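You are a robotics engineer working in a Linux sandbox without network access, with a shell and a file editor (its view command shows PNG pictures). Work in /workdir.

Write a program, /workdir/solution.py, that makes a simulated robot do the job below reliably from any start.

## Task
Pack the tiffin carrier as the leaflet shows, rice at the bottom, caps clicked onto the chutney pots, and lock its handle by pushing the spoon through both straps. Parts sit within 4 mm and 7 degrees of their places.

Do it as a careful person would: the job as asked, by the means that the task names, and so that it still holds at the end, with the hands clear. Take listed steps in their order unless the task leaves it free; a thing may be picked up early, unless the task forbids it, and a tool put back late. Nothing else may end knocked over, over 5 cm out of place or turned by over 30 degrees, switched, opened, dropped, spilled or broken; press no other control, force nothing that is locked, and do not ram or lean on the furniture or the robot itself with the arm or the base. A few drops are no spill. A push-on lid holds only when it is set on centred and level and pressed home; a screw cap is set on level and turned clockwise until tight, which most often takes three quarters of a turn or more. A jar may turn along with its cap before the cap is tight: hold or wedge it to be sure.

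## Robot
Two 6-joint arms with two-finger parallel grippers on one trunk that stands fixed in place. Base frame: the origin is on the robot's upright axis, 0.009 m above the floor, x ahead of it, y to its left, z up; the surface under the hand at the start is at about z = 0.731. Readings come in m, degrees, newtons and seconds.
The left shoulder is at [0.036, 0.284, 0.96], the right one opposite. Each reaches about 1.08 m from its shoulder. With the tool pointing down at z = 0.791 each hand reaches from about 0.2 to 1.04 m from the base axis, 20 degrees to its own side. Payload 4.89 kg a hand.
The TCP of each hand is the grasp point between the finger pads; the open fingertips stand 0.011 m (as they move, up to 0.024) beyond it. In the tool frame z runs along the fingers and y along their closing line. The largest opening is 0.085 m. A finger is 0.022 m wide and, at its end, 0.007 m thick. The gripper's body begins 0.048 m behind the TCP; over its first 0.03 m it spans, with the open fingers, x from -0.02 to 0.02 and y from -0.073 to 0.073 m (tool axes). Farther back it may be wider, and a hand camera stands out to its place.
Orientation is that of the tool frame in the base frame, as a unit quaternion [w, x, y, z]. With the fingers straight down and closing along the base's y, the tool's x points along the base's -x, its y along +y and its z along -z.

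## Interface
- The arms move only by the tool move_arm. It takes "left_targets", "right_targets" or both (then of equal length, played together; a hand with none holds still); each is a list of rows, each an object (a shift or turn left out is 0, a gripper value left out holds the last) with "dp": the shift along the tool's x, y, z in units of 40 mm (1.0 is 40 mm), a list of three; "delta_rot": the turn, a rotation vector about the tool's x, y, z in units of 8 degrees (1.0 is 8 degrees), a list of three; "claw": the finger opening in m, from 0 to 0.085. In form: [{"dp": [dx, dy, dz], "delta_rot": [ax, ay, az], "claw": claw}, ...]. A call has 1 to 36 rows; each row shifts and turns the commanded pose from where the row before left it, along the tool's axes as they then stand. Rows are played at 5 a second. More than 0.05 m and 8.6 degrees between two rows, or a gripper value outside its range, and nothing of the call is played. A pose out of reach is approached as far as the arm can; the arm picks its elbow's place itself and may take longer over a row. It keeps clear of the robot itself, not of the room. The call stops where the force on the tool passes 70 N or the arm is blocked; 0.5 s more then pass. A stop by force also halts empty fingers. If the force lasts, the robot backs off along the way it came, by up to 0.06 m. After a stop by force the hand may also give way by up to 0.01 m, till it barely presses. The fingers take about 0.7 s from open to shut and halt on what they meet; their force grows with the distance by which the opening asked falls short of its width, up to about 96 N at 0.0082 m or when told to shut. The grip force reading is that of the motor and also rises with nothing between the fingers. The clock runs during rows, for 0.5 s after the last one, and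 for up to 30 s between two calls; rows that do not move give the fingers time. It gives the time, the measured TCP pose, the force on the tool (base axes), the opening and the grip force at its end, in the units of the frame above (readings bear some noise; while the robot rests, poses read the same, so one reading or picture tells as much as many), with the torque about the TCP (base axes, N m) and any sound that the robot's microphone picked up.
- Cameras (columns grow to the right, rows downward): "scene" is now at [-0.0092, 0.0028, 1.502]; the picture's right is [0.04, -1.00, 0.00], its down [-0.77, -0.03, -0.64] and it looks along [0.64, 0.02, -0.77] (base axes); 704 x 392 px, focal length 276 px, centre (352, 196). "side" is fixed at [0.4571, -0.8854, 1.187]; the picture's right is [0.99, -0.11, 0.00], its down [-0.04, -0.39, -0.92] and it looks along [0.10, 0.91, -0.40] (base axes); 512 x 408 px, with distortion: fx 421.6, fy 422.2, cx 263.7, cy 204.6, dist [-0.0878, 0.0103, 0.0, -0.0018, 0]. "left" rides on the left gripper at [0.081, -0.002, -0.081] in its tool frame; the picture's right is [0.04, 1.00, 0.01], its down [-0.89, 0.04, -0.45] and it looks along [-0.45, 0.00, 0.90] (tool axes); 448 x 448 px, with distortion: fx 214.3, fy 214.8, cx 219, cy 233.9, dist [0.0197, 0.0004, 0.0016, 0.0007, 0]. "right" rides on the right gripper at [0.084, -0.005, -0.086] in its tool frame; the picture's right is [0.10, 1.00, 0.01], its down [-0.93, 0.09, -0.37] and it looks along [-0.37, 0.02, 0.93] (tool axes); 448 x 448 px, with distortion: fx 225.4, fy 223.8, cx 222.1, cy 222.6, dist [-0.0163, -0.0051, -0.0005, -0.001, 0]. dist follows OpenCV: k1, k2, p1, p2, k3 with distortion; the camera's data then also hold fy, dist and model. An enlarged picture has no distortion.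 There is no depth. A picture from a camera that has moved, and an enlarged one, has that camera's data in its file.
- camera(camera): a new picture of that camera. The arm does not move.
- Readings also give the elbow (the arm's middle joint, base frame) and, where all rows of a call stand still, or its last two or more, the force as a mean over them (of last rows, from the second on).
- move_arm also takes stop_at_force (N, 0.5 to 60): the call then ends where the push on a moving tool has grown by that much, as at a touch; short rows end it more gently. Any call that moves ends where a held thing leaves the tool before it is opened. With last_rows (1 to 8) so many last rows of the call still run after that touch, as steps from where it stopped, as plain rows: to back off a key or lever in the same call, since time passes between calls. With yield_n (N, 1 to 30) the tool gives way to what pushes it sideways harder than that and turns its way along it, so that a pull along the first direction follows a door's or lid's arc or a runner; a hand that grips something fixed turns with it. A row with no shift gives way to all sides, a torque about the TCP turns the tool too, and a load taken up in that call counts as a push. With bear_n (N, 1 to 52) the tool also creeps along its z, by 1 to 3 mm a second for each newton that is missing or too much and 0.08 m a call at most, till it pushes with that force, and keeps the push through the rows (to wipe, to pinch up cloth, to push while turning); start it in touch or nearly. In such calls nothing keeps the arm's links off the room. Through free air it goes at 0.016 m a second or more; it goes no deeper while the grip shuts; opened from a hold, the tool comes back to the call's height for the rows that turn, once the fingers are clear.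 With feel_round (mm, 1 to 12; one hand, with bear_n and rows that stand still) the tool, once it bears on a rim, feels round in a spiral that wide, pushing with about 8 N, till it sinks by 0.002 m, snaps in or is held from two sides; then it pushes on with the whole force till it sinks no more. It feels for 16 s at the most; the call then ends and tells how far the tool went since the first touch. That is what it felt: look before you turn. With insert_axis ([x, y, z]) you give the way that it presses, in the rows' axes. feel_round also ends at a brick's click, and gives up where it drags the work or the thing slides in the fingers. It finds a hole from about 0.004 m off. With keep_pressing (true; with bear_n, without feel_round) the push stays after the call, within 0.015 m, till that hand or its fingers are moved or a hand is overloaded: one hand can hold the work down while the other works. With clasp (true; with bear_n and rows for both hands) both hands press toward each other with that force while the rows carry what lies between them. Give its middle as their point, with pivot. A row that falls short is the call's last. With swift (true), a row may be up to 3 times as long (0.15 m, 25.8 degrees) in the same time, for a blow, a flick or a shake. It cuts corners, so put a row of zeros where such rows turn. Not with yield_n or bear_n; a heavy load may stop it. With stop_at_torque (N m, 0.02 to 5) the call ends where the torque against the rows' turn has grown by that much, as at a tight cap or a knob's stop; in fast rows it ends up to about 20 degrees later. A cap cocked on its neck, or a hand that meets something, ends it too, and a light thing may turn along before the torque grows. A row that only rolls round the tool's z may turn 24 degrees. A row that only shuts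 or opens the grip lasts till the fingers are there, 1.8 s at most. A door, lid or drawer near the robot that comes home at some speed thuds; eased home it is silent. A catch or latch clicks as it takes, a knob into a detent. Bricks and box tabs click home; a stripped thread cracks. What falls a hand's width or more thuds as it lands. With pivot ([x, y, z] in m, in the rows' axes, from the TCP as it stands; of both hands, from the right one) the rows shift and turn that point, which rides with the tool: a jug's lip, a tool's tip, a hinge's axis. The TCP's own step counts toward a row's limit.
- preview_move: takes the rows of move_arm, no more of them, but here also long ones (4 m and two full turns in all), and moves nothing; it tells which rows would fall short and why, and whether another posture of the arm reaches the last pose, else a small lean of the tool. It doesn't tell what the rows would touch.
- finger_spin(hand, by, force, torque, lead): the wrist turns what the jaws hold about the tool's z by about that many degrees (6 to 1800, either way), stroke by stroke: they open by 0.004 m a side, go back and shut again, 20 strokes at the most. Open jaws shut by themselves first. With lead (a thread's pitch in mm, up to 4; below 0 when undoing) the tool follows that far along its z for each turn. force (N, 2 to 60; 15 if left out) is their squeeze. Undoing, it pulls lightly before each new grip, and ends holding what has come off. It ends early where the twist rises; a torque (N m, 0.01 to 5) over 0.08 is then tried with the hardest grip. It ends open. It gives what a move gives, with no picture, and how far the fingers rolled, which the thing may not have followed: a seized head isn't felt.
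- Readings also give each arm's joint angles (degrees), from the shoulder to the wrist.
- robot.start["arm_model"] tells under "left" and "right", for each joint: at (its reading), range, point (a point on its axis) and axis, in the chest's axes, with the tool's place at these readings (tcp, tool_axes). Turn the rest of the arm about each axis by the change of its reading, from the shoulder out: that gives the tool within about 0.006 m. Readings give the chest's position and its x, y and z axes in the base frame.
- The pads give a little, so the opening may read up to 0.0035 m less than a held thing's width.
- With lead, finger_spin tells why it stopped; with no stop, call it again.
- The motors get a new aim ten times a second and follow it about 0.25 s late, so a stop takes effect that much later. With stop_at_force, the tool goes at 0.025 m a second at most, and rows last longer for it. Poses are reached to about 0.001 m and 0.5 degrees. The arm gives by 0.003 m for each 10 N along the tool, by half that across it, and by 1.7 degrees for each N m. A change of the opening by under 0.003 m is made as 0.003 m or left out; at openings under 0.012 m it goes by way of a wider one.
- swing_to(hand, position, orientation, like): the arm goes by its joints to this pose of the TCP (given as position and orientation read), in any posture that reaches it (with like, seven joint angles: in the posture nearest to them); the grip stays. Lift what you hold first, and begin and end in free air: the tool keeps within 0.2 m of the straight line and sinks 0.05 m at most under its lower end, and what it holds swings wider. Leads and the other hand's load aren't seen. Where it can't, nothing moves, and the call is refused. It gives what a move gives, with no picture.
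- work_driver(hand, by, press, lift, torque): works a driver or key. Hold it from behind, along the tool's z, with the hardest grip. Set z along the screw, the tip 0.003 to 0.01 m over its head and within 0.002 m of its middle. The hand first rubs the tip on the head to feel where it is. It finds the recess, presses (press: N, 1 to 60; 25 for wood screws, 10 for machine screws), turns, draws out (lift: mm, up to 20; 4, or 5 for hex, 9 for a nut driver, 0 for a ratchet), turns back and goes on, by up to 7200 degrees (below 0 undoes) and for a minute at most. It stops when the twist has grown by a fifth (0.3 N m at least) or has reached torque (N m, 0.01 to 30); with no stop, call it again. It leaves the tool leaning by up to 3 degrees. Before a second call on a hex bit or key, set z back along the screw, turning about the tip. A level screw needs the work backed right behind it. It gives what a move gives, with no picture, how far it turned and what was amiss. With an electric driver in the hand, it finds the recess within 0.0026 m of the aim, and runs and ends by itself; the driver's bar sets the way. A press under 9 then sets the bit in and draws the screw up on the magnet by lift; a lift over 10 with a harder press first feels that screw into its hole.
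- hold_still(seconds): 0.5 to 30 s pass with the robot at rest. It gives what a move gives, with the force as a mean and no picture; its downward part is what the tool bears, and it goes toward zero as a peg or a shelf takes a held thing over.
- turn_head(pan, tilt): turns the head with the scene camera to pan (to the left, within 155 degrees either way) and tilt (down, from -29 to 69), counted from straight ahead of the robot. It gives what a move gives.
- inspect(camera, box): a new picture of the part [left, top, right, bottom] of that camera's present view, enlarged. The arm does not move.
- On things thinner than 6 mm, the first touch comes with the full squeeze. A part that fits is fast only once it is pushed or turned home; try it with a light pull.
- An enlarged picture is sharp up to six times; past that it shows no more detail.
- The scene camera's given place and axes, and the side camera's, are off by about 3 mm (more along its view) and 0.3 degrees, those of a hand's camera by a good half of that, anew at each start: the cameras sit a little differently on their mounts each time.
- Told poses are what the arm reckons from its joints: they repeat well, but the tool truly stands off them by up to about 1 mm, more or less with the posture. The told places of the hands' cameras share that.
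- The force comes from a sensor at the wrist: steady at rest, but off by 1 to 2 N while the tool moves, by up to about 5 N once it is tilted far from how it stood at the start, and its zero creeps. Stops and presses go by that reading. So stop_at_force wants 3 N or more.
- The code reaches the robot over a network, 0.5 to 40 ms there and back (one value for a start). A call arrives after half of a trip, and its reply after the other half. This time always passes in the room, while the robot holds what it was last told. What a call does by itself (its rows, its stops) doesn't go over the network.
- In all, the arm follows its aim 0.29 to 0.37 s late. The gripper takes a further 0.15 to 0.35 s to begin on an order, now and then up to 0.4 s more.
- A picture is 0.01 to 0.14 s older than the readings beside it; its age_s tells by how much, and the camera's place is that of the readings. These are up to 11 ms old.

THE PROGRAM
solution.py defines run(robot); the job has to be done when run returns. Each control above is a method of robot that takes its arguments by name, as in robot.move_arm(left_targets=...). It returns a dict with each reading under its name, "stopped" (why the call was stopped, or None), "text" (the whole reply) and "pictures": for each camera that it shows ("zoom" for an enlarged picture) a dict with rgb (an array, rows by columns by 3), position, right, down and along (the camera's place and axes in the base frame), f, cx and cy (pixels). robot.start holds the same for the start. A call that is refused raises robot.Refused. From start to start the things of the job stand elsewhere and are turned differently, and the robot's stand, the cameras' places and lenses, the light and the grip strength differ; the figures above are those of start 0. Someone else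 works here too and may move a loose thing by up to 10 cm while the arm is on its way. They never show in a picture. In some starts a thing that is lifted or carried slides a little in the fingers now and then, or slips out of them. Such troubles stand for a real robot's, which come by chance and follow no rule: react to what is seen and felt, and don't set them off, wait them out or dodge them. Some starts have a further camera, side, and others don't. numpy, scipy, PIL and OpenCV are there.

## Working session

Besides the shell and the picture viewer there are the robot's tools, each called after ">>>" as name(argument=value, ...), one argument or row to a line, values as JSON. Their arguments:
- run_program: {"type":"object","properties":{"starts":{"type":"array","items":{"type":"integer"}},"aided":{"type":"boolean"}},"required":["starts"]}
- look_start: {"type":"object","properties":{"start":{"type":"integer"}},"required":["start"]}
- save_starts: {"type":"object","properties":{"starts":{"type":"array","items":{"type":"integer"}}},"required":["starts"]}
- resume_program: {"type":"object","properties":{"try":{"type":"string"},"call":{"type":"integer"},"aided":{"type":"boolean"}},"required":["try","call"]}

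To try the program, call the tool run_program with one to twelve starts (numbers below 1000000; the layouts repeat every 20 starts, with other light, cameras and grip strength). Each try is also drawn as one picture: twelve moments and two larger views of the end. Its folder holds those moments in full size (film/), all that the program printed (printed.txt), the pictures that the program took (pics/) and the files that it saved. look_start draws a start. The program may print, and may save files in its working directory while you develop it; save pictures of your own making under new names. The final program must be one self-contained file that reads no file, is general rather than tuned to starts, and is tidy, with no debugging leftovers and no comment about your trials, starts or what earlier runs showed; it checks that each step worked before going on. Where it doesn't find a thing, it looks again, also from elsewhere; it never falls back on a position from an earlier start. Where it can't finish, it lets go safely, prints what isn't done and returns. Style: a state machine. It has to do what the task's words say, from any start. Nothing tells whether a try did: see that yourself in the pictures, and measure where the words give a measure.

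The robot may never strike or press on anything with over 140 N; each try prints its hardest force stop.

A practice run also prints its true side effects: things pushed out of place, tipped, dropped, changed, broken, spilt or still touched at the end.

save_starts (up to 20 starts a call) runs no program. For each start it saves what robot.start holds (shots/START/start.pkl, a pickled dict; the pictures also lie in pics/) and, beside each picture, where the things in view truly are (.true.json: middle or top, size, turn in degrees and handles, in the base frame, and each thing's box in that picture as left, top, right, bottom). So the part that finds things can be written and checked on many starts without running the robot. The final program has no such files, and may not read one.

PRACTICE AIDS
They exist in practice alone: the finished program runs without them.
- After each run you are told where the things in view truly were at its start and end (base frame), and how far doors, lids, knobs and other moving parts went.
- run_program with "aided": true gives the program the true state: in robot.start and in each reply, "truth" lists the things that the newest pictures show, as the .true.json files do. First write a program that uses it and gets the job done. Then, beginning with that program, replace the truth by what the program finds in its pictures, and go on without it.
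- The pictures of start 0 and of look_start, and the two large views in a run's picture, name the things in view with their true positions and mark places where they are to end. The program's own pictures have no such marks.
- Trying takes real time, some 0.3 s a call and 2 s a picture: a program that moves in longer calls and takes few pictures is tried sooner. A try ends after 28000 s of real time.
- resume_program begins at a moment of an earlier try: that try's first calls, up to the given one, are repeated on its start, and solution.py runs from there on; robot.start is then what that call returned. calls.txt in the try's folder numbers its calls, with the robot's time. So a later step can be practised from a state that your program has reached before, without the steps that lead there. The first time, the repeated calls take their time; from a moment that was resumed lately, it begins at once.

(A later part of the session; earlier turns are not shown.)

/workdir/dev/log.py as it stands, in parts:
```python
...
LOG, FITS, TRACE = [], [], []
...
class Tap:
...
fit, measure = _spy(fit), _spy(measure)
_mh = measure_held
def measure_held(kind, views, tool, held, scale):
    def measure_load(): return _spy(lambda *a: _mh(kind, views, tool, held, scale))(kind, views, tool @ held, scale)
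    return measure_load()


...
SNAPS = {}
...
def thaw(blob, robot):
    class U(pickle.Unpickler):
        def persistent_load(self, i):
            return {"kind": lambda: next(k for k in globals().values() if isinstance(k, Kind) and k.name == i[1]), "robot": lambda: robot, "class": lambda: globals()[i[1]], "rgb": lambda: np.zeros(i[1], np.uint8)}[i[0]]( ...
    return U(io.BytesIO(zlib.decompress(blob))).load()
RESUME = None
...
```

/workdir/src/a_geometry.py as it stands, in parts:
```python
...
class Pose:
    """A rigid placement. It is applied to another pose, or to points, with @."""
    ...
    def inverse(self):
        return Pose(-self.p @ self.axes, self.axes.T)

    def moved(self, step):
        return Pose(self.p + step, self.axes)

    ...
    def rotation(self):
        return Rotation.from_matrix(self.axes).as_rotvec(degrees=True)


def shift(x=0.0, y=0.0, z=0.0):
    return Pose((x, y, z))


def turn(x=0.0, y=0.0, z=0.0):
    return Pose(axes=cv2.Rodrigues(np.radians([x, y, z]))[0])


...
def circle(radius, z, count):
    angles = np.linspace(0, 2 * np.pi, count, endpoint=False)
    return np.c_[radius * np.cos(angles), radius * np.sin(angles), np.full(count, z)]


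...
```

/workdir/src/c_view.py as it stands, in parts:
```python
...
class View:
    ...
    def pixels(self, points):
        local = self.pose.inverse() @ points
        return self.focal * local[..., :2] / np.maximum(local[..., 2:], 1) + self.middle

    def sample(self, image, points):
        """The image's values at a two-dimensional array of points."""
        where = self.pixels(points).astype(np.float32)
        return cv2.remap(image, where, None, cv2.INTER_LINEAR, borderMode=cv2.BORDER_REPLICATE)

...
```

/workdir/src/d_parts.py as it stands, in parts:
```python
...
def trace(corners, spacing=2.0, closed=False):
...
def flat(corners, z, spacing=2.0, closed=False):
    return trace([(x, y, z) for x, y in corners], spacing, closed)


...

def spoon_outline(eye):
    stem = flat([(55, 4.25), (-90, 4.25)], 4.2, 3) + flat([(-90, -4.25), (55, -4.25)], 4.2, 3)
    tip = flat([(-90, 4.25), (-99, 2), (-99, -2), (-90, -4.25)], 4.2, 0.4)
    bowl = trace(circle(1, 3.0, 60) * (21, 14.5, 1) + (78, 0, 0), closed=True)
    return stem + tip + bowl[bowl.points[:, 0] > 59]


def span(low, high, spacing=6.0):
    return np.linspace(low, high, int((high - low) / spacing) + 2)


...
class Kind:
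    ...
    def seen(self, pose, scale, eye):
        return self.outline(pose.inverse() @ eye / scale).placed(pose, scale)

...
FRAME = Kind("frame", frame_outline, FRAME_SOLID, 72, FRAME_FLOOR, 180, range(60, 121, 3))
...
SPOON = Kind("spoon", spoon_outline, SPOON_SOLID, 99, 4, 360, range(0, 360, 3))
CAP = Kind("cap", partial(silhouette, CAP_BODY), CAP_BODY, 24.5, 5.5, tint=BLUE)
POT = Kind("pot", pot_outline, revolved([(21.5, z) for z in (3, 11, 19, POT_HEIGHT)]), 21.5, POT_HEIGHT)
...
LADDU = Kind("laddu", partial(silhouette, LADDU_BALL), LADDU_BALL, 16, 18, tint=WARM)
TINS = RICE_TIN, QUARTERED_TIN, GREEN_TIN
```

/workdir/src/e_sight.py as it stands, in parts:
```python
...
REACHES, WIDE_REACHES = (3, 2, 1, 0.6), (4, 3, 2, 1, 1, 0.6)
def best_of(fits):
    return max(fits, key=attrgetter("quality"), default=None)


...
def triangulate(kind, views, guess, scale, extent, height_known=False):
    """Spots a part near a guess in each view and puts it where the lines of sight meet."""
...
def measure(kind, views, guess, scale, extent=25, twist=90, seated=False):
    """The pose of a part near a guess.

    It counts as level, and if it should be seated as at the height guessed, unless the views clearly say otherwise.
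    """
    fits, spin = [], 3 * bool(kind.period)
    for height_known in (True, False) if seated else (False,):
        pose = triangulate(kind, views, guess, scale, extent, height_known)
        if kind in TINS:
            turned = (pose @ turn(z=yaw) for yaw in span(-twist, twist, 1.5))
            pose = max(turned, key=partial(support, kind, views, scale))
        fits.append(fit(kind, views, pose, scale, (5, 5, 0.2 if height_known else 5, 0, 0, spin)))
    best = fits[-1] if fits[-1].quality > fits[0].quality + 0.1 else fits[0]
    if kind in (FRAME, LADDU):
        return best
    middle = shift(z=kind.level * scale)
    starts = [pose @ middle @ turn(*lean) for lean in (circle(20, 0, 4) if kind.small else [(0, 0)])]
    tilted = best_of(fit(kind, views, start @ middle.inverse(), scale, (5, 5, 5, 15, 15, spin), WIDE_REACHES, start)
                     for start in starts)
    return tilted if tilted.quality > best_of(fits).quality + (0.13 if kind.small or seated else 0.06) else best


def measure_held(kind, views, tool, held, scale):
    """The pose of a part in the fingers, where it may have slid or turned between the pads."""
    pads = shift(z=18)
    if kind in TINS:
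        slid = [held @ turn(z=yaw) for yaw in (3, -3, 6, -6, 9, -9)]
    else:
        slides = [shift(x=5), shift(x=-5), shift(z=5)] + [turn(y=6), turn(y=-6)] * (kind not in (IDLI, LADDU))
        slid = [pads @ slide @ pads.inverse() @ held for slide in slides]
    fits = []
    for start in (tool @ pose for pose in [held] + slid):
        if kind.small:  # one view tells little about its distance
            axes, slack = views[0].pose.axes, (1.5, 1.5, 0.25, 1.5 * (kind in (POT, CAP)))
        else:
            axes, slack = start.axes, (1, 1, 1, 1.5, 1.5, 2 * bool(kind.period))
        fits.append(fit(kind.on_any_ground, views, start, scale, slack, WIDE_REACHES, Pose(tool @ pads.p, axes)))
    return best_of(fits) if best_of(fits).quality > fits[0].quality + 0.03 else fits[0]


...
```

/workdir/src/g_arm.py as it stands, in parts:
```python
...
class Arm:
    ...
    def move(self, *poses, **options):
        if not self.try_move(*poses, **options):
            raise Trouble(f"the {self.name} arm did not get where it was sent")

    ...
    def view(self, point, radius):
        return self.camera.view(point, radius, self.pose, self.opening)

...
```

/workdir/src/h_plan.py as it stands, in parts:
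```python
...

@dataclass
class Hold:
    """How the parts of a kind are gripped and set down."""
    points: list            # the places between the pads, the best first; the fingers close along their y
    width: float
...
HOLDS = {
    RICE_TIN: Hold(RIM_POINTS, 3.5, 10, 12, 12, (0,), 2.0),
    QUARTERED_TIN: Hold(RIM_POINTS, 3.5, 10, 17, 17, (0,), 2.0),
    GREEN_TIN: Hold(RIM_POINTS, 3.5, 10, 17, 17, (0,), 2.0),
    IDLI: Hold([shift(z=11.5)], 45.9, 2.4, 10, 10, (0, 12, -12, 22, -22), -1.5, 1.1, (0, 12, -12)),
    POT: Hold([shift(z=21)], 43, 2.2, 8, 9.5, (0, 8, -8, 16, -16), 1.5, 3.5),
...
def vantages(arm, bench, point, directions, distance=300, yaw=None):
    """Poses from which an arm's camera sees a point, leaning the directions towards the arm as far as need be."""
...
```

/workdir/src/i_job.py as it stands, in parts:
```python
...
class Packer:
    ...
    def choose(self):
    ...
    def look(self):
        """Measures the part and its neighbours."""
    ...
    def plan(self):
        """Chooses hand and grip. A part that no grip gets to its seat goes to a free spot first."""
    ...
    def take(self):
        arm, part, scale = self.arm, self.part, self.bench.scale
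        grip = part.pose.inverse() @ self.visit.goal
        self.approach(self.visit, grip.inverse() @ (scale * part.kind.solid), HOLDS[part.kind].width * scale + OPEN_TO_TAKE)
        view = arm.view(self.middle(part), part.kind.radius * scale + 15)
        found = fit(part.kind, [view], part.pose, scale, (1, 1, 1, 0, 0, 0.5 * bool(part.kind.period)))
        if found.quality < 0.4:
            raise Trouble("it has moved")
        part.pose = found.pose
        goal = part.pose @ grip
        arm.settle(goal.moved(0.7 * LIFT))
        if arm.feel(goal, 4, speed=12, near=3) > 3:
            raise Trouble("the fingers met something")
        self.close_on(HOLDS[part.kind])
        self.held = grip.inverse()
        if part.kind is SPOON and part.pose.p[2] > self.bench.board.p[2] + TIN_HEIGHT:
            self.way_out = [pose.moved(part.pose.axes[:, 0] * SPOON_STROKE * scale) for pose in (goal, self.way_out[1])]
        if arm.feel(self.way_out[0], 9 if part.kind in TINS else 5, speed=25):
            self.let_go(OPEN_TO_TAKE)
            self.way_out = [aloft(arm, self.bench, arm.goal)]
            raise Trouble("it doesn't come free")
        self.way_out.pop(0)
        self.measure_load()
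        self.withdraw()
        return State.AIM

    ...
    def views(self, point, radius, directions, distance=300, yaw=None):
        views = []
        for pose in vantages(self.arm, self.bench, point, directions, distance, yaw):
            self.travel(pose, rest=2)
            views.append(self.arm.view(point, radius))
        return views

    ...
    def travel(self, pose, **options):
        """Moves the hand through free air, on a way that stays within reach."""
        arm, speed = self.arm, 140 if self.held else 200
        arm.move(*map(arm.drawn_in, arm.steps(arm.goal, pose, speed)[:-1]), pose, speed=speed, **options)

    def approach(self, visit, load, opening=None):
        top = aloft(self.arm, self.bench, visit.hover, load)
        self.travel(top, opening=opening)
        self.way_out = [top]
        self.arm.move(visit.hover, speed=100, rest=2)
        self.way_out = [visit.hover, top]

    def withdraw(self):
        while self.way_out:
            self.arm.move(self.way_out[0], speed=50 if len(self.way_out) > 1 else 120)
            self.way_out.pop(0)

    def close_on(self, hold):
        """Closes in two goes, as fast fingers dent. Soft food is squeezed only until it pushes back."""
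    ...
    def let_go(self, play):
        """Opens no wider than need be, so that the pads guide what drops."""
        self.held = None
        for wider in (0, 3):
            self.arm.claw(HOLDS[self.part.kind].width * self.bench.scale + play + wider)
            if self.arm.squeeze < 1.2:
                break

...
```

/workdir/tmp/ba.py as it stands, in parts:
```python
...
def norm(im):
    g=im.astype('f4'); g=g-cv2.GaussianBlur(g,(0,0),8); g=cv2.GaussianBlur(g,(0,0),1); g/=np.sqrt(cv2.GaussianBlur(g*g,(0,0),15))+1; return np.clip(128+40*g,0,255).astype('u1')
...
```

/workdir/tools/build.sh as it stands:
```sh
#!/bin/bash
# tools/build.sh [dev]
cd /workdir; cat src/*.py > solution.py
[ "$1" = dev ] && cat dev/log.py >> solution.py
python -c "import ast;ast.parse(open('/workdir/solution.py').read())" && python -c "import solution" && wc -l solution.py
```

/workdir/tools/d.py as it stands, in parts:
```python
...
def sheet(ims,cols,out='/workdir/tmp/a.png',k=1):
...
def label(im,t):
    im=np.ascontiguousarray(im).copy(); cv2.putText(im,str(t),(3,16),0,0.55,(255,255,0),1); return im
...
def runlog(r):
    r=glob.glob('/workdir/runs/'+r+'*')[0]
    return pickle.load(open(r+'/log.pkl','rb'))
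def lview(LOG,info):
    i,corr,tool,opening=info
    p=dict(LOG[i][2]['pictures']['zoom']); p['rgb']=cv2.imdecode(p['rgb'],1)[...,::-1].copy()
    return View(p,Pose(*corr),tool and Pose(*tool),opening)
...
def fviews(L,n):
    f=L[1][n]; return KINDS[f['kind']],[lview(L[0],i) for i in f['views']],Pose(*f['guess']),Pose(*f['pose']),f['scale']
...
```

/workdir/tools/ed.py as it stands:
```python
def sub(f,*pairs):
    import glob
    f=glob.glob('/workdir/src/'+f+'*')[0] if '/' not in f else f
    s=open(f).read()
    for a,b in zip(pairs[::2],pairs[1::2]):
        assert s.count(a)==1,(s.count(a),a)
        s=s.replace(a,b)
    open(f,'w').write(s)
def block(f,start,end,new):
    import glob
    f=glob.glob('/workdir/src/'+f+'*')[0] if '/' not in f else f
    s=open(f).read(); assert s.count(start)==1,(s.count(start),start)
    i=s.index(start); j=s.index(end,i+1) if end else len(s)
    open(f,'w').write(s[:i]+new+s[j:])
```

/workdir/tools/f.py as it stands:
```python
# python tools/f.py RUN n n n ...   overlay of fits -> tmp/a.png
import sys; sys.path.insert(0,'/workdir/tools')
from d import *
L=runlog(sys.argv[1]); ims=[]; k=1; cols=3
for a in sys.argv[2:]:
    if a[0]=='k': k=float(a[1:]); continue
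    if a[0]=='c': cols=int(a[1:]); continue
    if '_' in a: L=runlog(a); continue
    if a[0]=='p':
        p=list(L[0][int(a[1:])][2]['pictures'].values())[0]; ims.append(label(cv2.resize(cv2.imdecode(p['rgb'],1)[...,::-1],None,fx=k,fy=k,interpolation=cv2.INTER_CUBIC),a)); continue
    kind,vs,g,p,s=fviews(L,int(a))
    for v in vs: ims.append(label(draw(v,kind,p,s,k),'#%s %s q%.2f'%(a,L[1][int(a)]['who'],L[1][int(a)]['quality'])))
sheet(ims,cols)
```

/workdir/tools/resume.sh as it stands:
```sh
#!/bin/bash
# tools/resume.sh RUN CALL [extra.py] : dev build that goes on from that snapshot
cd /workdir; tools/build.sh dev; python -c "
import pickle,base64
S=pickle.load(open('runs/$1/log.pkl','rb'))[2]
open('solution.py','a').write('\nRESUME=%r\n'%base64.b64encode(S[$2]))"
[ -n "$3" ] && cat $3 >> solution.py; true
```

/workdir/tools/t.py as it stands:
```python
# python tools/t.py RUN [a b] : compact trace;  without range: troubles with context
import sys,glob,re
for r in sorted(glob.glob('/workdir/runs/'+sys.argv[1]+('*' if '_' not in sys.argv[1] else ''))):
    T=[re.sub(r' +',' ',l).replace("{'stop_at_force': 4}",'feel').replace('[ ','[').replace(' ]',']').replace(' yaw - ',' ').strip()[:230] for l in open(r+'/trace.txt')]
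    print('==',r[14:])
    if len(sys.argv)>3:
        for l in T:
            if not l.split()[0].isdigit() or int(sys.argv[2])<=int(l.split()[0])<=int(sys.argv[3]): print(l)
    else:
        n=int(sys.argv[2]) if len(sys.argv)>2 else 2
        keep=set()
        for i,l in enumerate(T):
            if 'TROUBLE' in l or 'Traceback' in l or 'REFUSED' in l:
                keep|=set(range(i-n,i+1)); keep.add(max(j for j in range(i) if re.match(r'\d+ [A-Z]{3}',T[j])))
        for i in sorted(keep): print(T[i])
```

```bash
cd /workdir && for r in 021_start4 019_start0 019_start1; do echo $r; grep "laddu q" runs/$r/trace.txt | grep "take\|measure_load" | sed 's/  */ /g' | cut -c1-160; done; python tools/f.py 021_start4 114 115 118 121 019_start1 123 c3
```

```text
021_start4
 425 #105 take laddu q 0.97 [614.1 -68.6 753.3] d [-0.1 -0.6 -0. ] yaw 0.0 tilt 0.0 | err [0.1 0.4 0.8] yaw - tilt* 0
 431 #106 measure_load laddu q 0.93 [614.9 -68.2 797.2] d [ 1.1 -0.1 -1.6] yaw -0.2 tilt 0.4 | err [ 2. -0.3 -0.3] yaw - tilt* 0
 437 #109 measure_load laddu q 0.95 [755. 62.7 971.4] d [ 0.2 -0. -0. ] yaw 83.8 tilt 9.6 | err [ 0.3 1.4 -0.3] yaw - tilt* 9
 457 #114 take laddu q 0.97 [584.5 323.6 754.2] d [-0.1 0.2 -0.3] yaw 0.0 tilt 0.0 | err [0.5 0.6 1.7] yaw - tilt* 0
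 467 #115 measure_load laddu q 0.88 [585.2 320.6 796.7] d [ 0.6 -3.5 -2.8] yaw 0.0 tilt 0.2 | err [ 0.1 -2.4 -1.8] yaw - tilt* 0
 473 #118 measure_load laddu q 0.87 [761. 76. 965.5] d [0.1 0.1 0.1] yaw 159.0 tilt 9.7 | err [ 1.3 2.7 -2.2] yaw - tilt* 10
019_start0
 465 #114 take laddu q 0.97 [645.4 -71.2 742.2] d [ 0. 0.1 -0.1] yaw 0.0 tilt 0.0 | err [-0.6 -0.2 0.2] yaw - tilt* 0
 471 #115 measure_load laddu q 0.93 [646.2 -70.6 785.4] d [ 0.9 0.3 -1.6] yaw 0.6 tilt 0.3 | err [ 1.3 0.5 -0.6] yaw - tilt* 0
 477 #118 measure_load laddu q 0.94 [654.2 -43.3 951.8] d [-0. -0.3 0.1] yaw -101.6 tilt 10.2 | err [ 0.3 -1.1 -1.4] yaw - tilt* 10
 497 #123 take laddu q 0.95 [620.6 148.4 742.7] d [-0.2 0.2 0.2] yaw 0.0 tilt 0.0 | err [0.6 0.4 0.7] yaw - tilt* 0
 503 #124 measure_load laddu q 0.98 [620.9 147.9 787.4] d [ 0.3 -0. 0.1] yaw -0.3 tilt 0.2 | err [ 0.9 -0.1 0.4] yaw - tilt* 0
 509 #127 measure_load laddu q 0.98 [739. 107.1 956.4] d [0.2 0.3 0.2] yaw 152.9 tilt 0.2 | err [1. 1. 0.4] yaw - tilt* 0
019_start1
 464 #109 take laddu q 0.92 [458.9 322.4 758.3] d [-0.1 0.4 0.3] yaw 0.0 tilt 0.0 | err [-0.1 -0.6 -0.2] yaw - tilt* 0
 470 #110 measure_load laddu q 0.91 [458.2 322.5 802.7] d [ 0. -0. 0.] yaw 0.0 tilt 0.2 | err [0.2 0.5 0.2] yaw - tilt* 0
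 476 #113 measure_load laddu q 0.89 [578.4 -58.8 979.9] d [ 0.1 -0.1 0.1] yaw 1.5 tilt 0.4 | err [ 0.3 0.2 -0.6] yaw - tilt* 0
 496 #119 take laddu q 0.97 [ 548.7 -110.5 758.5] d [ 0.3 -0.5 -0.1] yaw 0.0 tilt 0.0 | err [-1.3 -0.5 0. ] yaw - tilt* 0
 502 #120 measure_load laddu q 0.92 [ 552. -110.2 799.9] d [ 3.2 -0.3 -3.4] yaw 0.0 tilt 0.1 | err [ 2. -0.3 -3.6] yaw - tilt* 0
 508 #123 measure_load laddu q 0.88 [675. 87.8 974.6] d [-0. -1.1 1.5] yaw 92.0 tilt 9.9 | err [-0.1 0.7 -2.2] yaw - tilt* 8
```

View /workdir/tmp/a.png

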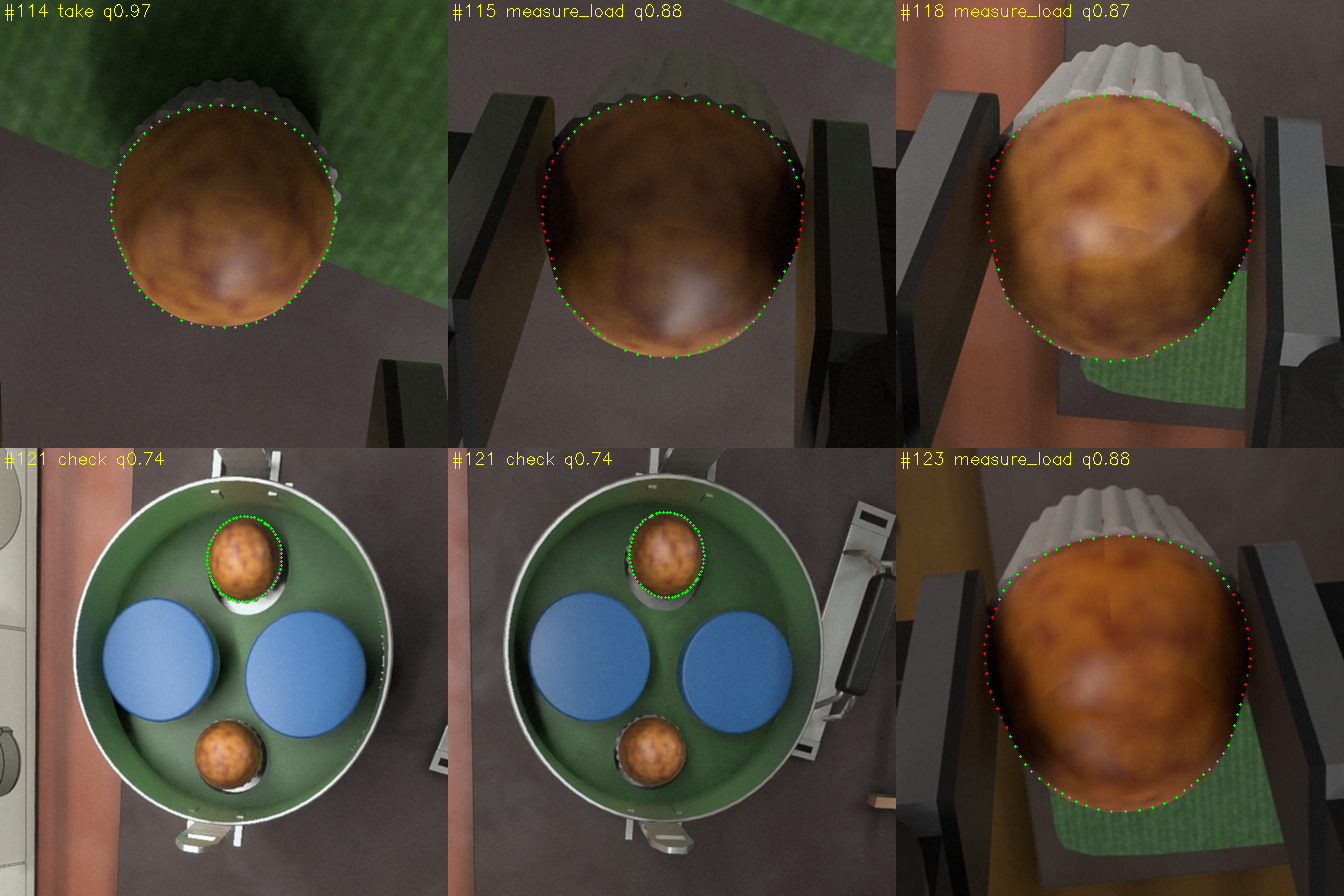

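```bash
cd /workdir && python - <<'E'
import sys; sys.path.insert(0,'tools')
from ed import *
block('e_','''    fits = []
    for start in (tool @ pose''','\n\n@dataclass\nclass Look','''    fits, merits = [], []
    for pose in [held] + slid:
        start = tool @ pose
        if kind.small:  # one view tells little about its distance
            axes, slack = views[0].pose.axes, (1.5, 1.5, 0.25, 1.5 * (kind in (POT, CAP)))
        else:
            axes, slack = start.axes, (1, 1, 1, 1.5, 1.5, 2 * bool(kind.period))
        fits.append(fit(kind.on_any_ground, views, start, scale, slack, WIDE_REACHES, Pose(tool @ pads.p, axes)))
        merits.append(fits[-1].quality - 0.03 * (np.linalg.norm(fits[-1].pose.p - start.p) + (pose is not held)))
    return fits[np.argmax(merits)]
''')
block('e_','    fits, spin = [], 3 * bool(kind.period)','\n\ndef measure_held','''    fits, spin = [], 3 * bool(kind.period)
    for height_known in (True, False) if seated else (False,):
        pose = triangulate(kind, views, guess, scale, extent, height_known)
        if kind in TINS:
            turned = (pose @ turn(z=yaw) for yaw in span(-twist, twist, 1.5))
            pose = max(turned, key=partial(support, kind, views, scale))
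        fits.append(fit(kind, views, pose, scale, (5, 5, 0.2 if height_known else 5, 0, 0, spin)))
    lowest = guess.p[2] - 3 if seated else -np.inf
    if fits[-1].pose.p[2] < lowest:
        fits, pose = fits[:1], fits[0].pose
    best = fits[-1] if fits[-1].quality > fits[0].quality + 0.1 else fits[0]
    if kind in (FRAME, LADDU):
        return best
    middle = shift(z=kind.level * scale)
    starts = [pose @ middle @ turn(*lean) for lean in (circle(20, 0, 4) if kind.small else [(0, 0)])]
    tilted = best_of(fit(kind, views, start @ middle.inverse(), scale, (5, 5, 5, 15, 15, spin), WIDE_REACHES, start)
                     for start in starts)
    margin = 0.13 if kind.small or seated else 0.06
    return tilted if tilted.quality > best_of(fits).quality + margin and tilted.pose.p[2] > lowest else best
''')
E
tools/resume.sh 021_start4 547
```

```text
1677 solution.py
```

>>> resume_program(
  try="021_start4",
  call=547,
  aided=true,
)

```text
start 4: the program ran to its end; ended at 1149 s after 48 calls; force stops 0; side effects: none; picture: runs/022_start4/film.png
truly, at the start (base frame, m): lemon rice tin middle [0.57, 0.215, 0.777], turned -141.0 degrees; quartered tiffin tin middle [0.521, -0.196, 0.777], turned -20.0 degrees; green lined tiffin tin middle [0.747, 0.207, 0.777], turned -19.0 degrees; small idli middle [0.509, 0.352, 0.764], turned 118.0 degrees; small idli middle [0.636, 0.412, 0.757], turned 74.0 degrees; small idli middle [0.705, 0.381, 0.764], turned -6.0 degrees; small idli middle [0.821, 0.31, 0.764], turned -93.0 degrees; chutney pot middle [0.466, -0.305, 0.767], turned -5.0 degrees; laddu middle [0.584, 0.323, 0.769], turned 13.0 degrees; chutney pot middle [0.626, -0.362, 0.767], turned 163.0 degrees; laddu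 middle [0.614, -0.069, 0.769], turned -96.0 degrees; tiffin lid middle [0.687, -0.224, 0.762], turned -166.0 degrees; tiffin carrier handle middle [0.566, -0.007, 0.781], turned 74.0 degrees; long locking spoon middle [0.506, 0.026, 0.767], turned -91.0 degrees; blue pot cap middle [0.547, -0.303, 0.759], turned -21.0 degrees; blue pot cap middle [0.706, -0.359, 0.759], turned -122.0 degrees
truly, at the end (base frame, m): lemon rice tin middle [0.698, 0.007, 0.781], turned -96.0 degrees; quartered tiffin tin middle [0.698, 0.006, 0.825], turned 84.0 degrees; green lined tiffin tin middle [0.699, 0.008, 0.869], turned -96.0 degrees; small idli middle [0.722, -0.024, 0.816], turned 173.0 degrees; small idli middle [0.668, -0.018, 0.816], turned -115.0 degrees; small idli middle [0.726, 0.032, 0.816], turned -72.0 degrees; small idli middle [0.674, 0.037, 0.816], turned 6.0 degrees; chutney pot middle [0.731, 0.005, 0.863], turned 3.0 degrees; laddu middle [0.695, -0.035, 0.866], turned 175.0 degrees; chutney pot middle [0.667, 0.012, 0.863], turned -173.0 degrees; laddu middle [0.703, 0.046, 0.866], turned -15.0 degrees; tiffin lid middle [0.699, 0.008, 0.899], turned -143.0 degrees; tiffin carrier handle middle [0.698, 0.006, 0.936], turned 83.0 degrees; long locking spoon middle [0.696, -0.012, 0.913], turned -96.0 degrees; blue pot cap middle [0.667, 0.012, 0.877], turned -12.0 degrees; blue pot cap middle [0.731, 0.005, 0.877], turned -113.0 degrees
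spoon: it has slid in the fingers
The tiffin carrier is packed and locked.
real 88 s, cpu 4 s, calls 49
```

```bash
cd /workdir; python tools/t.py 022_start4 0 100 | cut -c1-200; python tools/f.py 022_start4 2 4 5 7 8 c3 k0.9
```

```text
== 022_start4
0 LOOK spoon right
4 #0 look spoon q 0.92 [506.3 26.5 765.5] d [-0.1 -0.2 -0.] yaw -91.0 tilt 0.0 | err [0.3 0.5 1.5] yaw 0.0 tilt* 0
4 PLAN spoon
4 cost 0.32 [504.8 -63.3 779.8] yaw -91 pitch 52.0 roll 0.0 way [0. 0. 45.] cpu 0.2
4 TAKE spoon right
7 #1 take spoon q 0.96 [506.2 25.9 765.4] d [-0.1 -0.6 -0.1] yaw -90.9 tilt 0.0 | err [0.2 -0.1 1.4] yaw 0.1 tilt* 0
9 r feel [504.3 -64.6 779.7] F [1.3, -0.1, -0.4] w 39.1 g 0.0
10 r claw 30.8 [504.3 -64.6 779.7] F [1.0, 0.0, -0.4] w 31.3 g 0.0
11 r claw 0.5 [504.3 -64.7 779.8] F [1.2, -0.2, -0.1] w 28.6 g 45.2
12 r {'stop_at_force': 5} [504.2 -63.6 824.5] F [1.4, 0.3, -2.0] w 28.6 g 44.7
13 #2 measure_load spoon q 0.95 [506.1 28.7 807.8] d [0.2 2.5 -2.1] yaw -91.1 tilt 0.7 | err [1.1 1.6 -0.2] yaw -0.1 tilt* 0
14 AIM spoon
18 #3 remeasure handle q 0.71 [698.5 4.3 907.9] d [-0. 0.2 -0.] yaw 83.6 tilt 0.0 | err [0.5 1.3 0.4] yaw -0.4 tilt* 0
19 #4 measure_load spoon q 0.93 [636.6 26.2 1013.9] d [0. -0.2 0.] yaw -97.0 tilt 0.1 | err [0.6 1.2 -0.1] yaw -0.0 tilt* 1
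19 cost 0.15 [686.2 -104.4 930.8] yaw -96 pitch 51.0 roll 0.0 way [-18.4 -164. 0.] cpu 0.3
19 PLACE spoon
23 r feel [669. -257.3 930.3] F [1.3, 0.2, -1.2] w 28.6 g 44.3 TOUCH
24 r feel [669.1 -257. 930.3] F [1.1, -0.4, -1.2] w 28.6 g 44.7 TOUCH
26 #5 measure_load spoon q 0.72 [679.6 -171. 911.4] d [-0.2 -2.5 -2.6] yaw -96.4 tilt 0.8 | err [0.6 -2. -2.6] yaw -0.4 tilt* 1
26 !! TROUBLE it has slid in the fingers
26 RECOVER spoon
28 AIM spoon
32 #6 remeasure handle q 0.67 [697.7 6.6 908.] d [0.6 -0. 0.] yaw 83.4 tilt 0.0 | err [-0.3 0.6 0.5] yaw 0.4 tilt* 0
33 #7 measure_load spoon q 0.92 [638.7 26.9 1010.] d [0.3 2.7 2.1] yaw -96.4 tilt 1.2 | err [0.7 1. -1.] yaw -0.4 tilt* 2
33 cost 0.15 [685. -102.2 931.1] yaw -96 pitch 51.1 roll 0.0 way [-18.9 -163.9 0.] cpu 0.3
33 PLACE spoon
40 r feel [685.8 -101.9 930.2] F [0.4, -0.5, -0.8] w 28.6 g 44.8
41 r claw 39.5 [685.8 -101.9 930.3] F [1.0, -0.4, -0.8] w 39.4 g 0.0
43 CHECK spoon
47 #8 check spoon q 0.73 [696.6 -11.9 912.8] d [1. -1.1 0.] yaw -96.6 tilt 0.0 | err [0.6 0.1 2.8] yaw -0.6 tilt* 0
47 FINISH None
```

View /workdir/tmp/a.png

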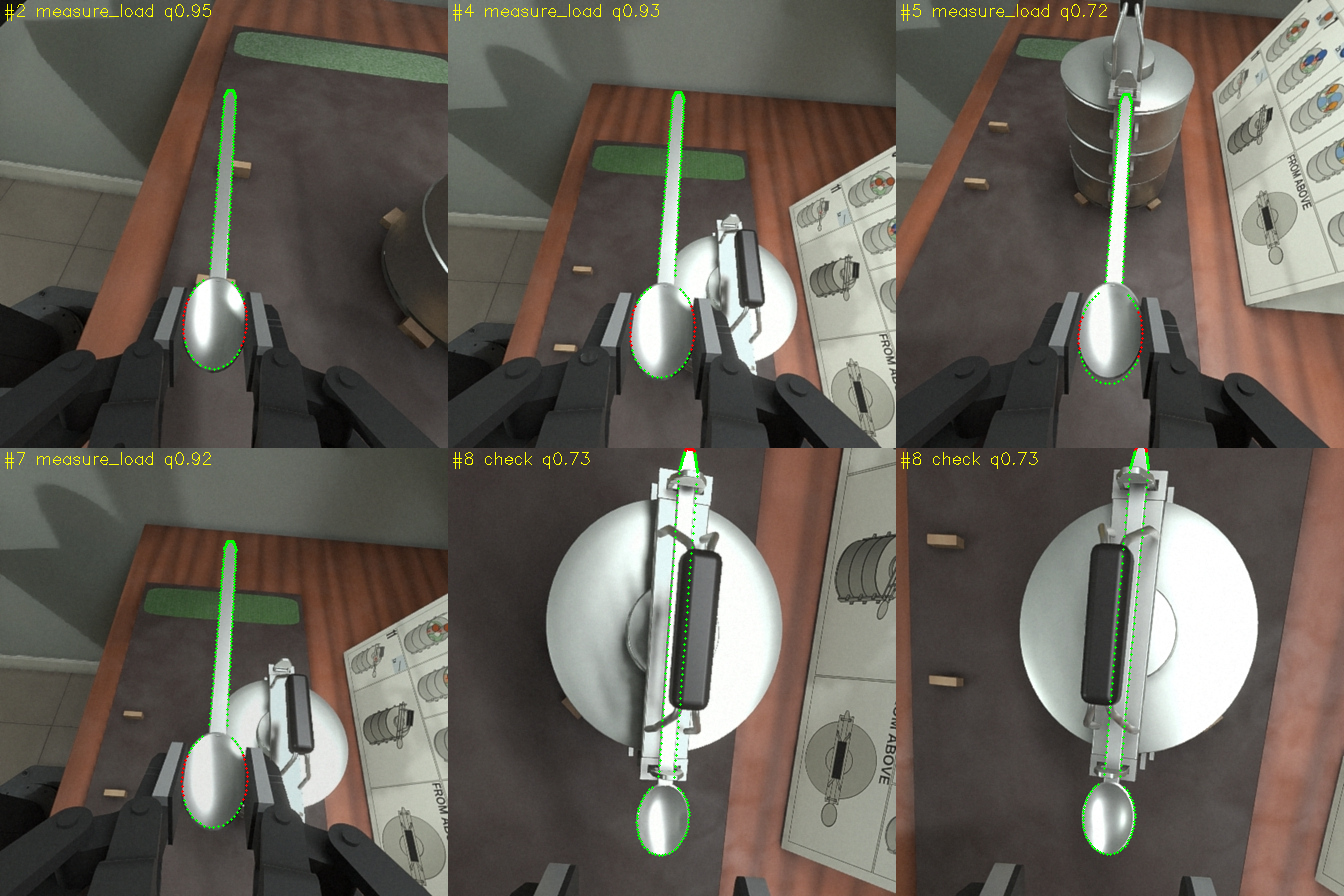

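```bash
cd /workdir && cat > tmp/x1.py <<'E'

def run(robot):
    P, name = thaw(base64.b64decode(RESUME), Tap(robot))
    out = []
    try:
        P.choose(); P.look(); P.plan()
        part, s, arm = P.part, P.bench.scale, P.arm
        visit = P.visit
        def shots(tag):
            for x, r in ((-92, 16), (76, 28)):
                out.append((tag, x, arm.view(part.pose @ (x * s, 0, 3), r).info))
        for d, yaw in (((0, 0, 1), -90), ((-0.9, 0, 1), 0), ((0, -0.9, 1), -90), ((0, 0.7, 1), -90)):
            P.travel(vantages(arm, P.bench, part.pose.p, [d], 300, yaw)[0], rest=2)
            shots(str(d))
        P.approach(visit, None, 40)
        arm.move(visit.goal, speed=20, rest=3)
        shots("grasp")
        P.close_on(HOLDS[SPOON])
        shots("closed")
        out.append(("whole", 0, arm.view(part.pose.p, 135).info))
        P.let_go(10); P.withdraw()
    except Exception:
        print(traceback.format_exc())
    pickle.dump((LOG, FITS, SNAPS, out, (part.pose.p, part.pose.axes), s), open("log.pkl", "wb"))
E
tools/resume.sh 021_start4 547 tmp/x1.py
```

```text
1677 solution.py
```

>>> resume_program(
  try="021_start4",
  call=547,
  aided=true,
)

```text
start 4: the program ran to its end; ended at 1094 s after 29 calls; force stops 0; side effects: none; picture: runs/023_start4/film.png
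truly, at the start (base frame, m): lemon rice tin middle [0.57, 0.215, 0.777], turned -141.0 degrees; quartered tiffin tin middle [0.521, -0.196, 0.777], turned -20.0 degrees; green lined tiffin tin middle [0.747, 0.207, 0.777], turned -19.0 degrees; small idli middle [0.509, 0.352, 0.764], turned 118.0 degrees; small idli middle [0.636, 0.412, 0.757], turned 74.0 degrees; small idli middle [0.705, 0.381, 0.764], turned -6.0 degrees; small idli middle [0.821, 0.31, 0.764], turned -93.0 degrees; chutney pot middle [0.466, -0.305, 0.767], turned -5.0 degrees; laddu middle [0.584, 0.323, 0.769], turned 13.0 degrees; chutney pot middle [0.626, -0.362, 0.767], turned 163.0 degrees; laddu middle [0.614, -0.069, 0.769], turned -96.0 degrees; tiffin lid middle [0.687, -0.224, 0.762], turned -166.0 degrees; tiffin carrier handle middle [0.566, -0.007, 0.781], turned 74.0 degrees; long locking spoon middle [0.506, 0.026, 0.767], turned -91.0 degrees; blue pot cap middle [0.547, -0.303, 0.759], turned -21.0 degrees; blue pot cap middle [0.706, -0.359, 0.759], turned -122.0 degrees
truly, at the end (base frame, m): lemon rice tin middle [0.698, 0.005, 0.781], turned -96.0 degrees; quartered tiffin tin middle [0.698, 0.004, 0.825], turned 84.0 degrees; green lined tiffin tin middle [0.699, 0.005, 0.869], turned -96.0 degrees; tiffin lid middle [0.699, 0.006, 0.899], turned -143.0 degrees; tiffin carrier handle middle [0.698, 0.003, 0.936], turned 84.0 degrees; long locking spoon middle [0.506, 0.026, 0.767], turned -90.0 degrees; brown work board middle [0.63, 0.01, 0.754], turned -96.0 degrees; tiffin carrier frame middle [0.697, 0.003, 0.842], turned -96.0 degrees
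```

```bash
cd /workdir && cat > tmp/s1.py <<'E'
import sys; sys.path.insert(0,'/workdir/tools')
from d import *
L=runlog('023_start4'); pose=Pose(*L[4]); s=L[5]; ims=[]
for tag,x,info in L[3]:
    if tag in('whole','closed'): continue
    v=lview(L[0],info); im=cv2.resize(v.rgb,None,fx=.65,fy=.65,interpolation=cv2.INTER_AREA)
    o=SPOON.seen(pose,s,v.pose.p)
    for u in (v.pixels(o.points)+.5)*.65-.5:
        if 0<=u.min() and u.max()<290: im[int(round(u[1])),int(round(u[0]))]=(255,0,0)
    ims.append(label(im,tag))
sheet(ims[::2]+ims[1::2],5)
E
python tmp/s1.py
```

```text
(no output)
```

View /workdir/tmp/a.png

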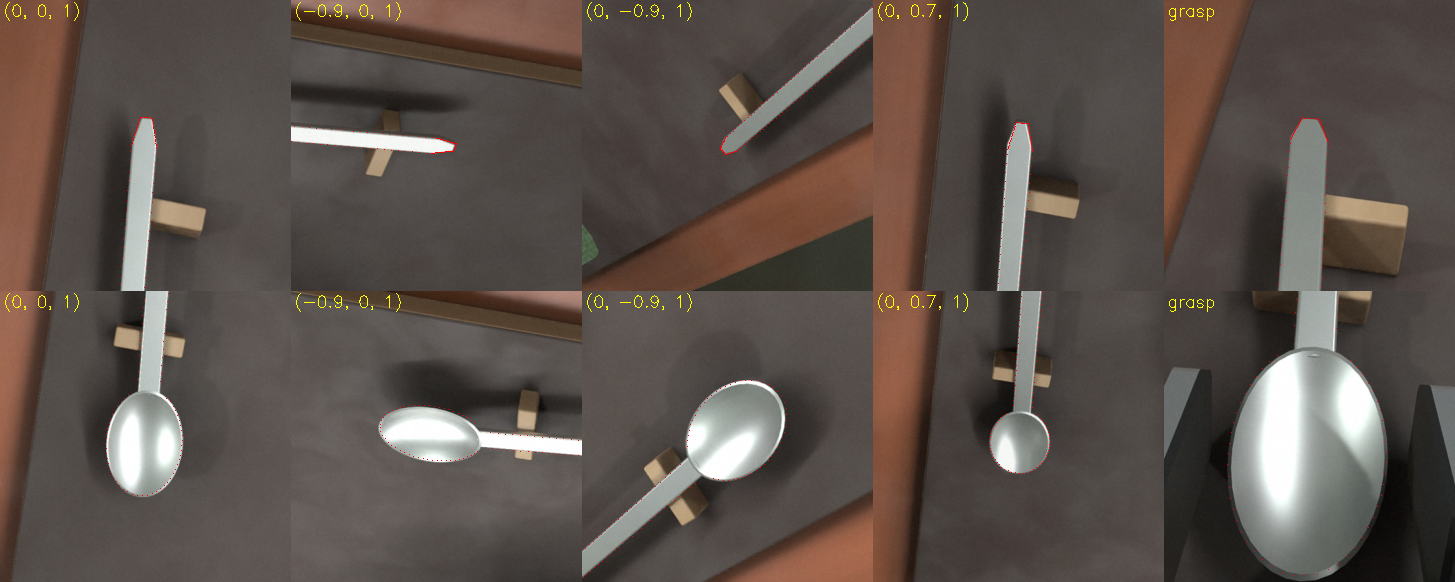

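```bash
cd /workdir && cat > tmp/s2.py <<'E'
import sys; sys.path.insert(0,'/workdir/tools')
from d import *
L=runlog('023_start4'); pose=Pose(*L[4]); s=L[5]
vs=[lview(L[0],info) for tag,x,info in L[3] if tag not in('whole','closed')]
f=fit(SPOON,vs,pose,s,(2,2,2,1,1,1)); print(f.pose.p-pose.p,f.pose.tilt,f.quality); pose=f.pose
for (tag,x,info) in L[3]:
    if x==76 and tag in('grasp','(0, 0, 1)'):
        v=lview(L[0],info)
        for name,c,d,r in (('rear',(78,0,3),(1,0,0),21),('front',(78,0,3),(-1,0,0),21),('l',(78,0,3),(0,1,0),14.5),('r',(78,0,3),(0,-1,0),14.5)):
            t=np.arange(r-3,r+2.01,.25); pts=pose@(s*(np.array(c)+t[:,None]*np.array(d)))
            print(tag,name,v.sample(v.tones,pts[None])[0].mean(1).astype(int))
print(np.arange(-3,2.01,.25))
E
python tmp/s2.py
```

```text
[ 0.11 -0.32  0.44] 0.2578084487806237 0.8374562617111913
(0, 0, 1) rear [208 208 207 206 205 204 204 202 198 192 189 182 167 152 147 146 147 148 149 149 149]
(0, 0, 1) front [187 186 186 186 189 194 194 195 206 215 217 219 222 225 226 226 227 226 226 226 226]
(0, 0, 1) l [250 247 244 240 237 234 231 228 226 228 233 230 207 168 143 138 139 138 137 136 137]
(0, 0, 1) r [224 222 221 220 218 217 215 215 221 236 248 236 193 141 116 113 113 113 113 112 112]
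grasp rear [170 169 169 169 169 168 167 168 167 168 156 145 146 145 123  98  99 100 100  99  99]
grasp front [196 190 178 206 215 198 193 190 182 181 185 205 214 214 214 213 214 214 213 213 213]
grasp l [203 202 200 198 196 194 193 191 190 177 139 135 105  83  84  85  83  83  87  87  87]
grasp r [206 204 203 200 197 197 195 193 191 190 155 123 118  83  74  74  75  73  73  72  73]
[-3.   -2.75 -2.5  -2.25 -2.   -1.75 -1.5  -1.25 -1.   -0.75 -0.5  -0.25  0.    0.25  0.5   0.75  1.    1.25  1.5   1.75  2.  ]
```

```bash
cd /workdir && python - <<'E'
import sys; sys.path.insert(0,'tools')
from ed import *
block('d_','def spoon_outline','\n\ndef span','''def spoon_outline(eye):
    stem = flat([(55, 4.25), (-90, 4.25)], 4.2, 3) + flat([(-90, -4.25), (55, -4.25)], 4.2, 3)
    tip = flat([(-90, 4.25), (-99, 2), (-99, -2), (-90, -4.25)], 4.2, 0.4)
    bowl = trace(circle(1, 3.0, 60) * (21, 14.5, 1) + (78, 0, 0), 1.2, closed=True)
    return stem + tip + bowl[bowl.points[:, 0] > 58]
''')
block('e_','''    fits, merits = [], []
    for pose in [held]''','\n\n@dataclass\nclass Look','''    fits, merits = [], []
    for pose, reaches in [(held, REACHES[2:])] + [(pose, WIDE_REACHES) for pose in [held] + slid]:
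        start = tool @ pose
        if kind.small:  # one view tells little about its distance
            axes, slack = views[0].pose.axes, (1.5, 1.5, 0.25, 1.5 * (kind in (POT, CAP)))
        else:
            axes, slack = start.axes, (1, 1, 0.1 if kind is SPOON else 1, 1.5, 1.5, 2 * bool(kind.period))
        fits.append(fit(kind.on_any_ground, views, start, scale, slack, reaches, Pose(tool @ pads.p, axes)))
        merits.append(fits[-1].quality - 0.03 * (np.linalg.norm(fits[-1].pose.p - start.p) + (pose is not held)))
    return fits[np.argmax(merits)]
''')
sub('i_','''        self.held = grip.inverse()
''','''        error = arm.pose.inverse() @ goal
        self.held = turn(y=error.rotation[1]).moved(error.p * (1, 0, 1)) @ grip.inverse()
''')
E
cat > tmp/s3.py <<'E'
import sys; sys.path.insert(0,'/workdir/tools')
from d import *
def rep(tag,g,f,s): print(tag,'q %.2f'%f.quality,'tip',g.inverse()@(f.pose@(-99*s,0,4.2))-(-99*s,0,4.2),'bowl',g.inverse()@(f.pose@(78*s,0,3))-(78*s,0,3),(g.inverse()@f.pose).rotation)
L=runlog('023_start4'); pose=Pose(*L[4]).moved((.1,-.3,.4)); s=L[5]
info=L[3][-1][2]; v=lview(L[0],info); tool=Pose(*info[2])
rep('rest',pose,measure_held(SPOON,[v],tool,tool.inverse()@pose,s),s)
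for d in (shift(z=5),shift(x=5),shift(x=-5),shift(z=-5),shift(3,0,3),shift(z=18)@turn(y=4)@shift(z=-18)):
    rep('  moved',pose,measure_held(SPOON,[v],tool,d.inverse()@tool.inverse()@pose,s),s)
for r in ('022_start4','019_start1'):
    L=runlog(r); held=None; first=None
    for n,F in enumerate(L[1]):
        if F['kind']=='spoon' and F['who']=='measure_load':
            k,vs,g,p,s=fviews(L,n); tool=Pose(*F['views'][0][2])
            held=held or tool.inverse()@g; first=first or held
            f=measure_held(SPOON,vs,tool,held,s); rep(r+' %d'%n,tool@first,f,s); held=tool.inverse()@f.pose
E
python tmp/s3.py
```

```text
rest q 0.92 tip [ 0.21 -0.49 -0.01] bowl [ 0.21  0.36 -0.  ] [ 0.02 -0.    0.27]
  moved q 0.92 tip [ 0.21 -0.49 -0.01] bowl [ 0.21  0.36 -0.  ] [ 0.02 -0.    0.27]
  moved q 0.92 tip [ 0.21 -0.49 -0.01] bowl [ 0.21  0.36 -0.  ] [ 0.02 -0.    0.27]
  moved q 0.92 tip [ 0.21 -0.49 -0.01] bowl [ 0.21  0.36 -0.  ] [ 0.02 -0.    0.27]
  moved q 0.92 tip [-1.09 -0.5  -0.7 ] bowl [-1.13  0.41 -3.1 ] [0.04 0.75 0.29]
  moved q 0.94 tip [-0.62 -0.51 -0.42] bowl [-0.68  0.43 -3.68] [0.04 1.02 0.29]
  moved q 0.92 tip [ 0.23 -0.5   0.03] bowl [ 0.23  0.37 -0.02] [0.05 0.02 0.27]
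022_start4 2 q 0.89 tip [-0.3   0.04  0.55] bowl [-0.31  0.09 -0.02] [0.03 0.18 0.02]
022_start4 4 q 0.86 tip [-1.31  0.1   0.12] bowl [-1.31  0.67 -0.  ] [0.06 0.04 0.18]
022_start4 5 q 0.79 tip [-1.24 -0.22 -1.68] bowl [-1.24  0.83  0.03] [ 0.07 -0.54  0.33]
022_start4 7 q 0.86 tip [-1.39  0.27 -0.48] bowl [-1.39  0.6  -0.  ] [ 0.02 -0.15  0.1 ]
019_start1 143 q 0.87 tip [-0.38  0.27  0.47] bowl [-0.39 -0.08  0.  ] [ 0.08  0.14 -0.11]
019_start1 145 q 0.82 tip [-0.69  0.67  0.  ] bowl [-0.7  0.1 -0. ] [ 0.29  0.   -0.18]
019_start1 146 q 0.90 tip [-1.45 -0.13 -1.75] bowl [-1.44 -0.4  -0.03] [ 0.25 -0.53 -0.08]
019_start1 147 q 0.88 tip [-1.82  0.26 -2.4 ] bowl [-1.82 -0.71 -0.04] [ 0.19 -0.73 -0.3 ]
019_start1 148 q 0.90 tip [-1.91  0.57 -1.66] bowl [-1.91 -0.38 -0.02] [ 0.16 -0.51 -0.3 ]
019_start1 152 q 0.51 tip [-0.4  -4.47 -2.56] bowl [-0.45 -0.2  -0.02] [ 0.23 -0.78  1.32]
```

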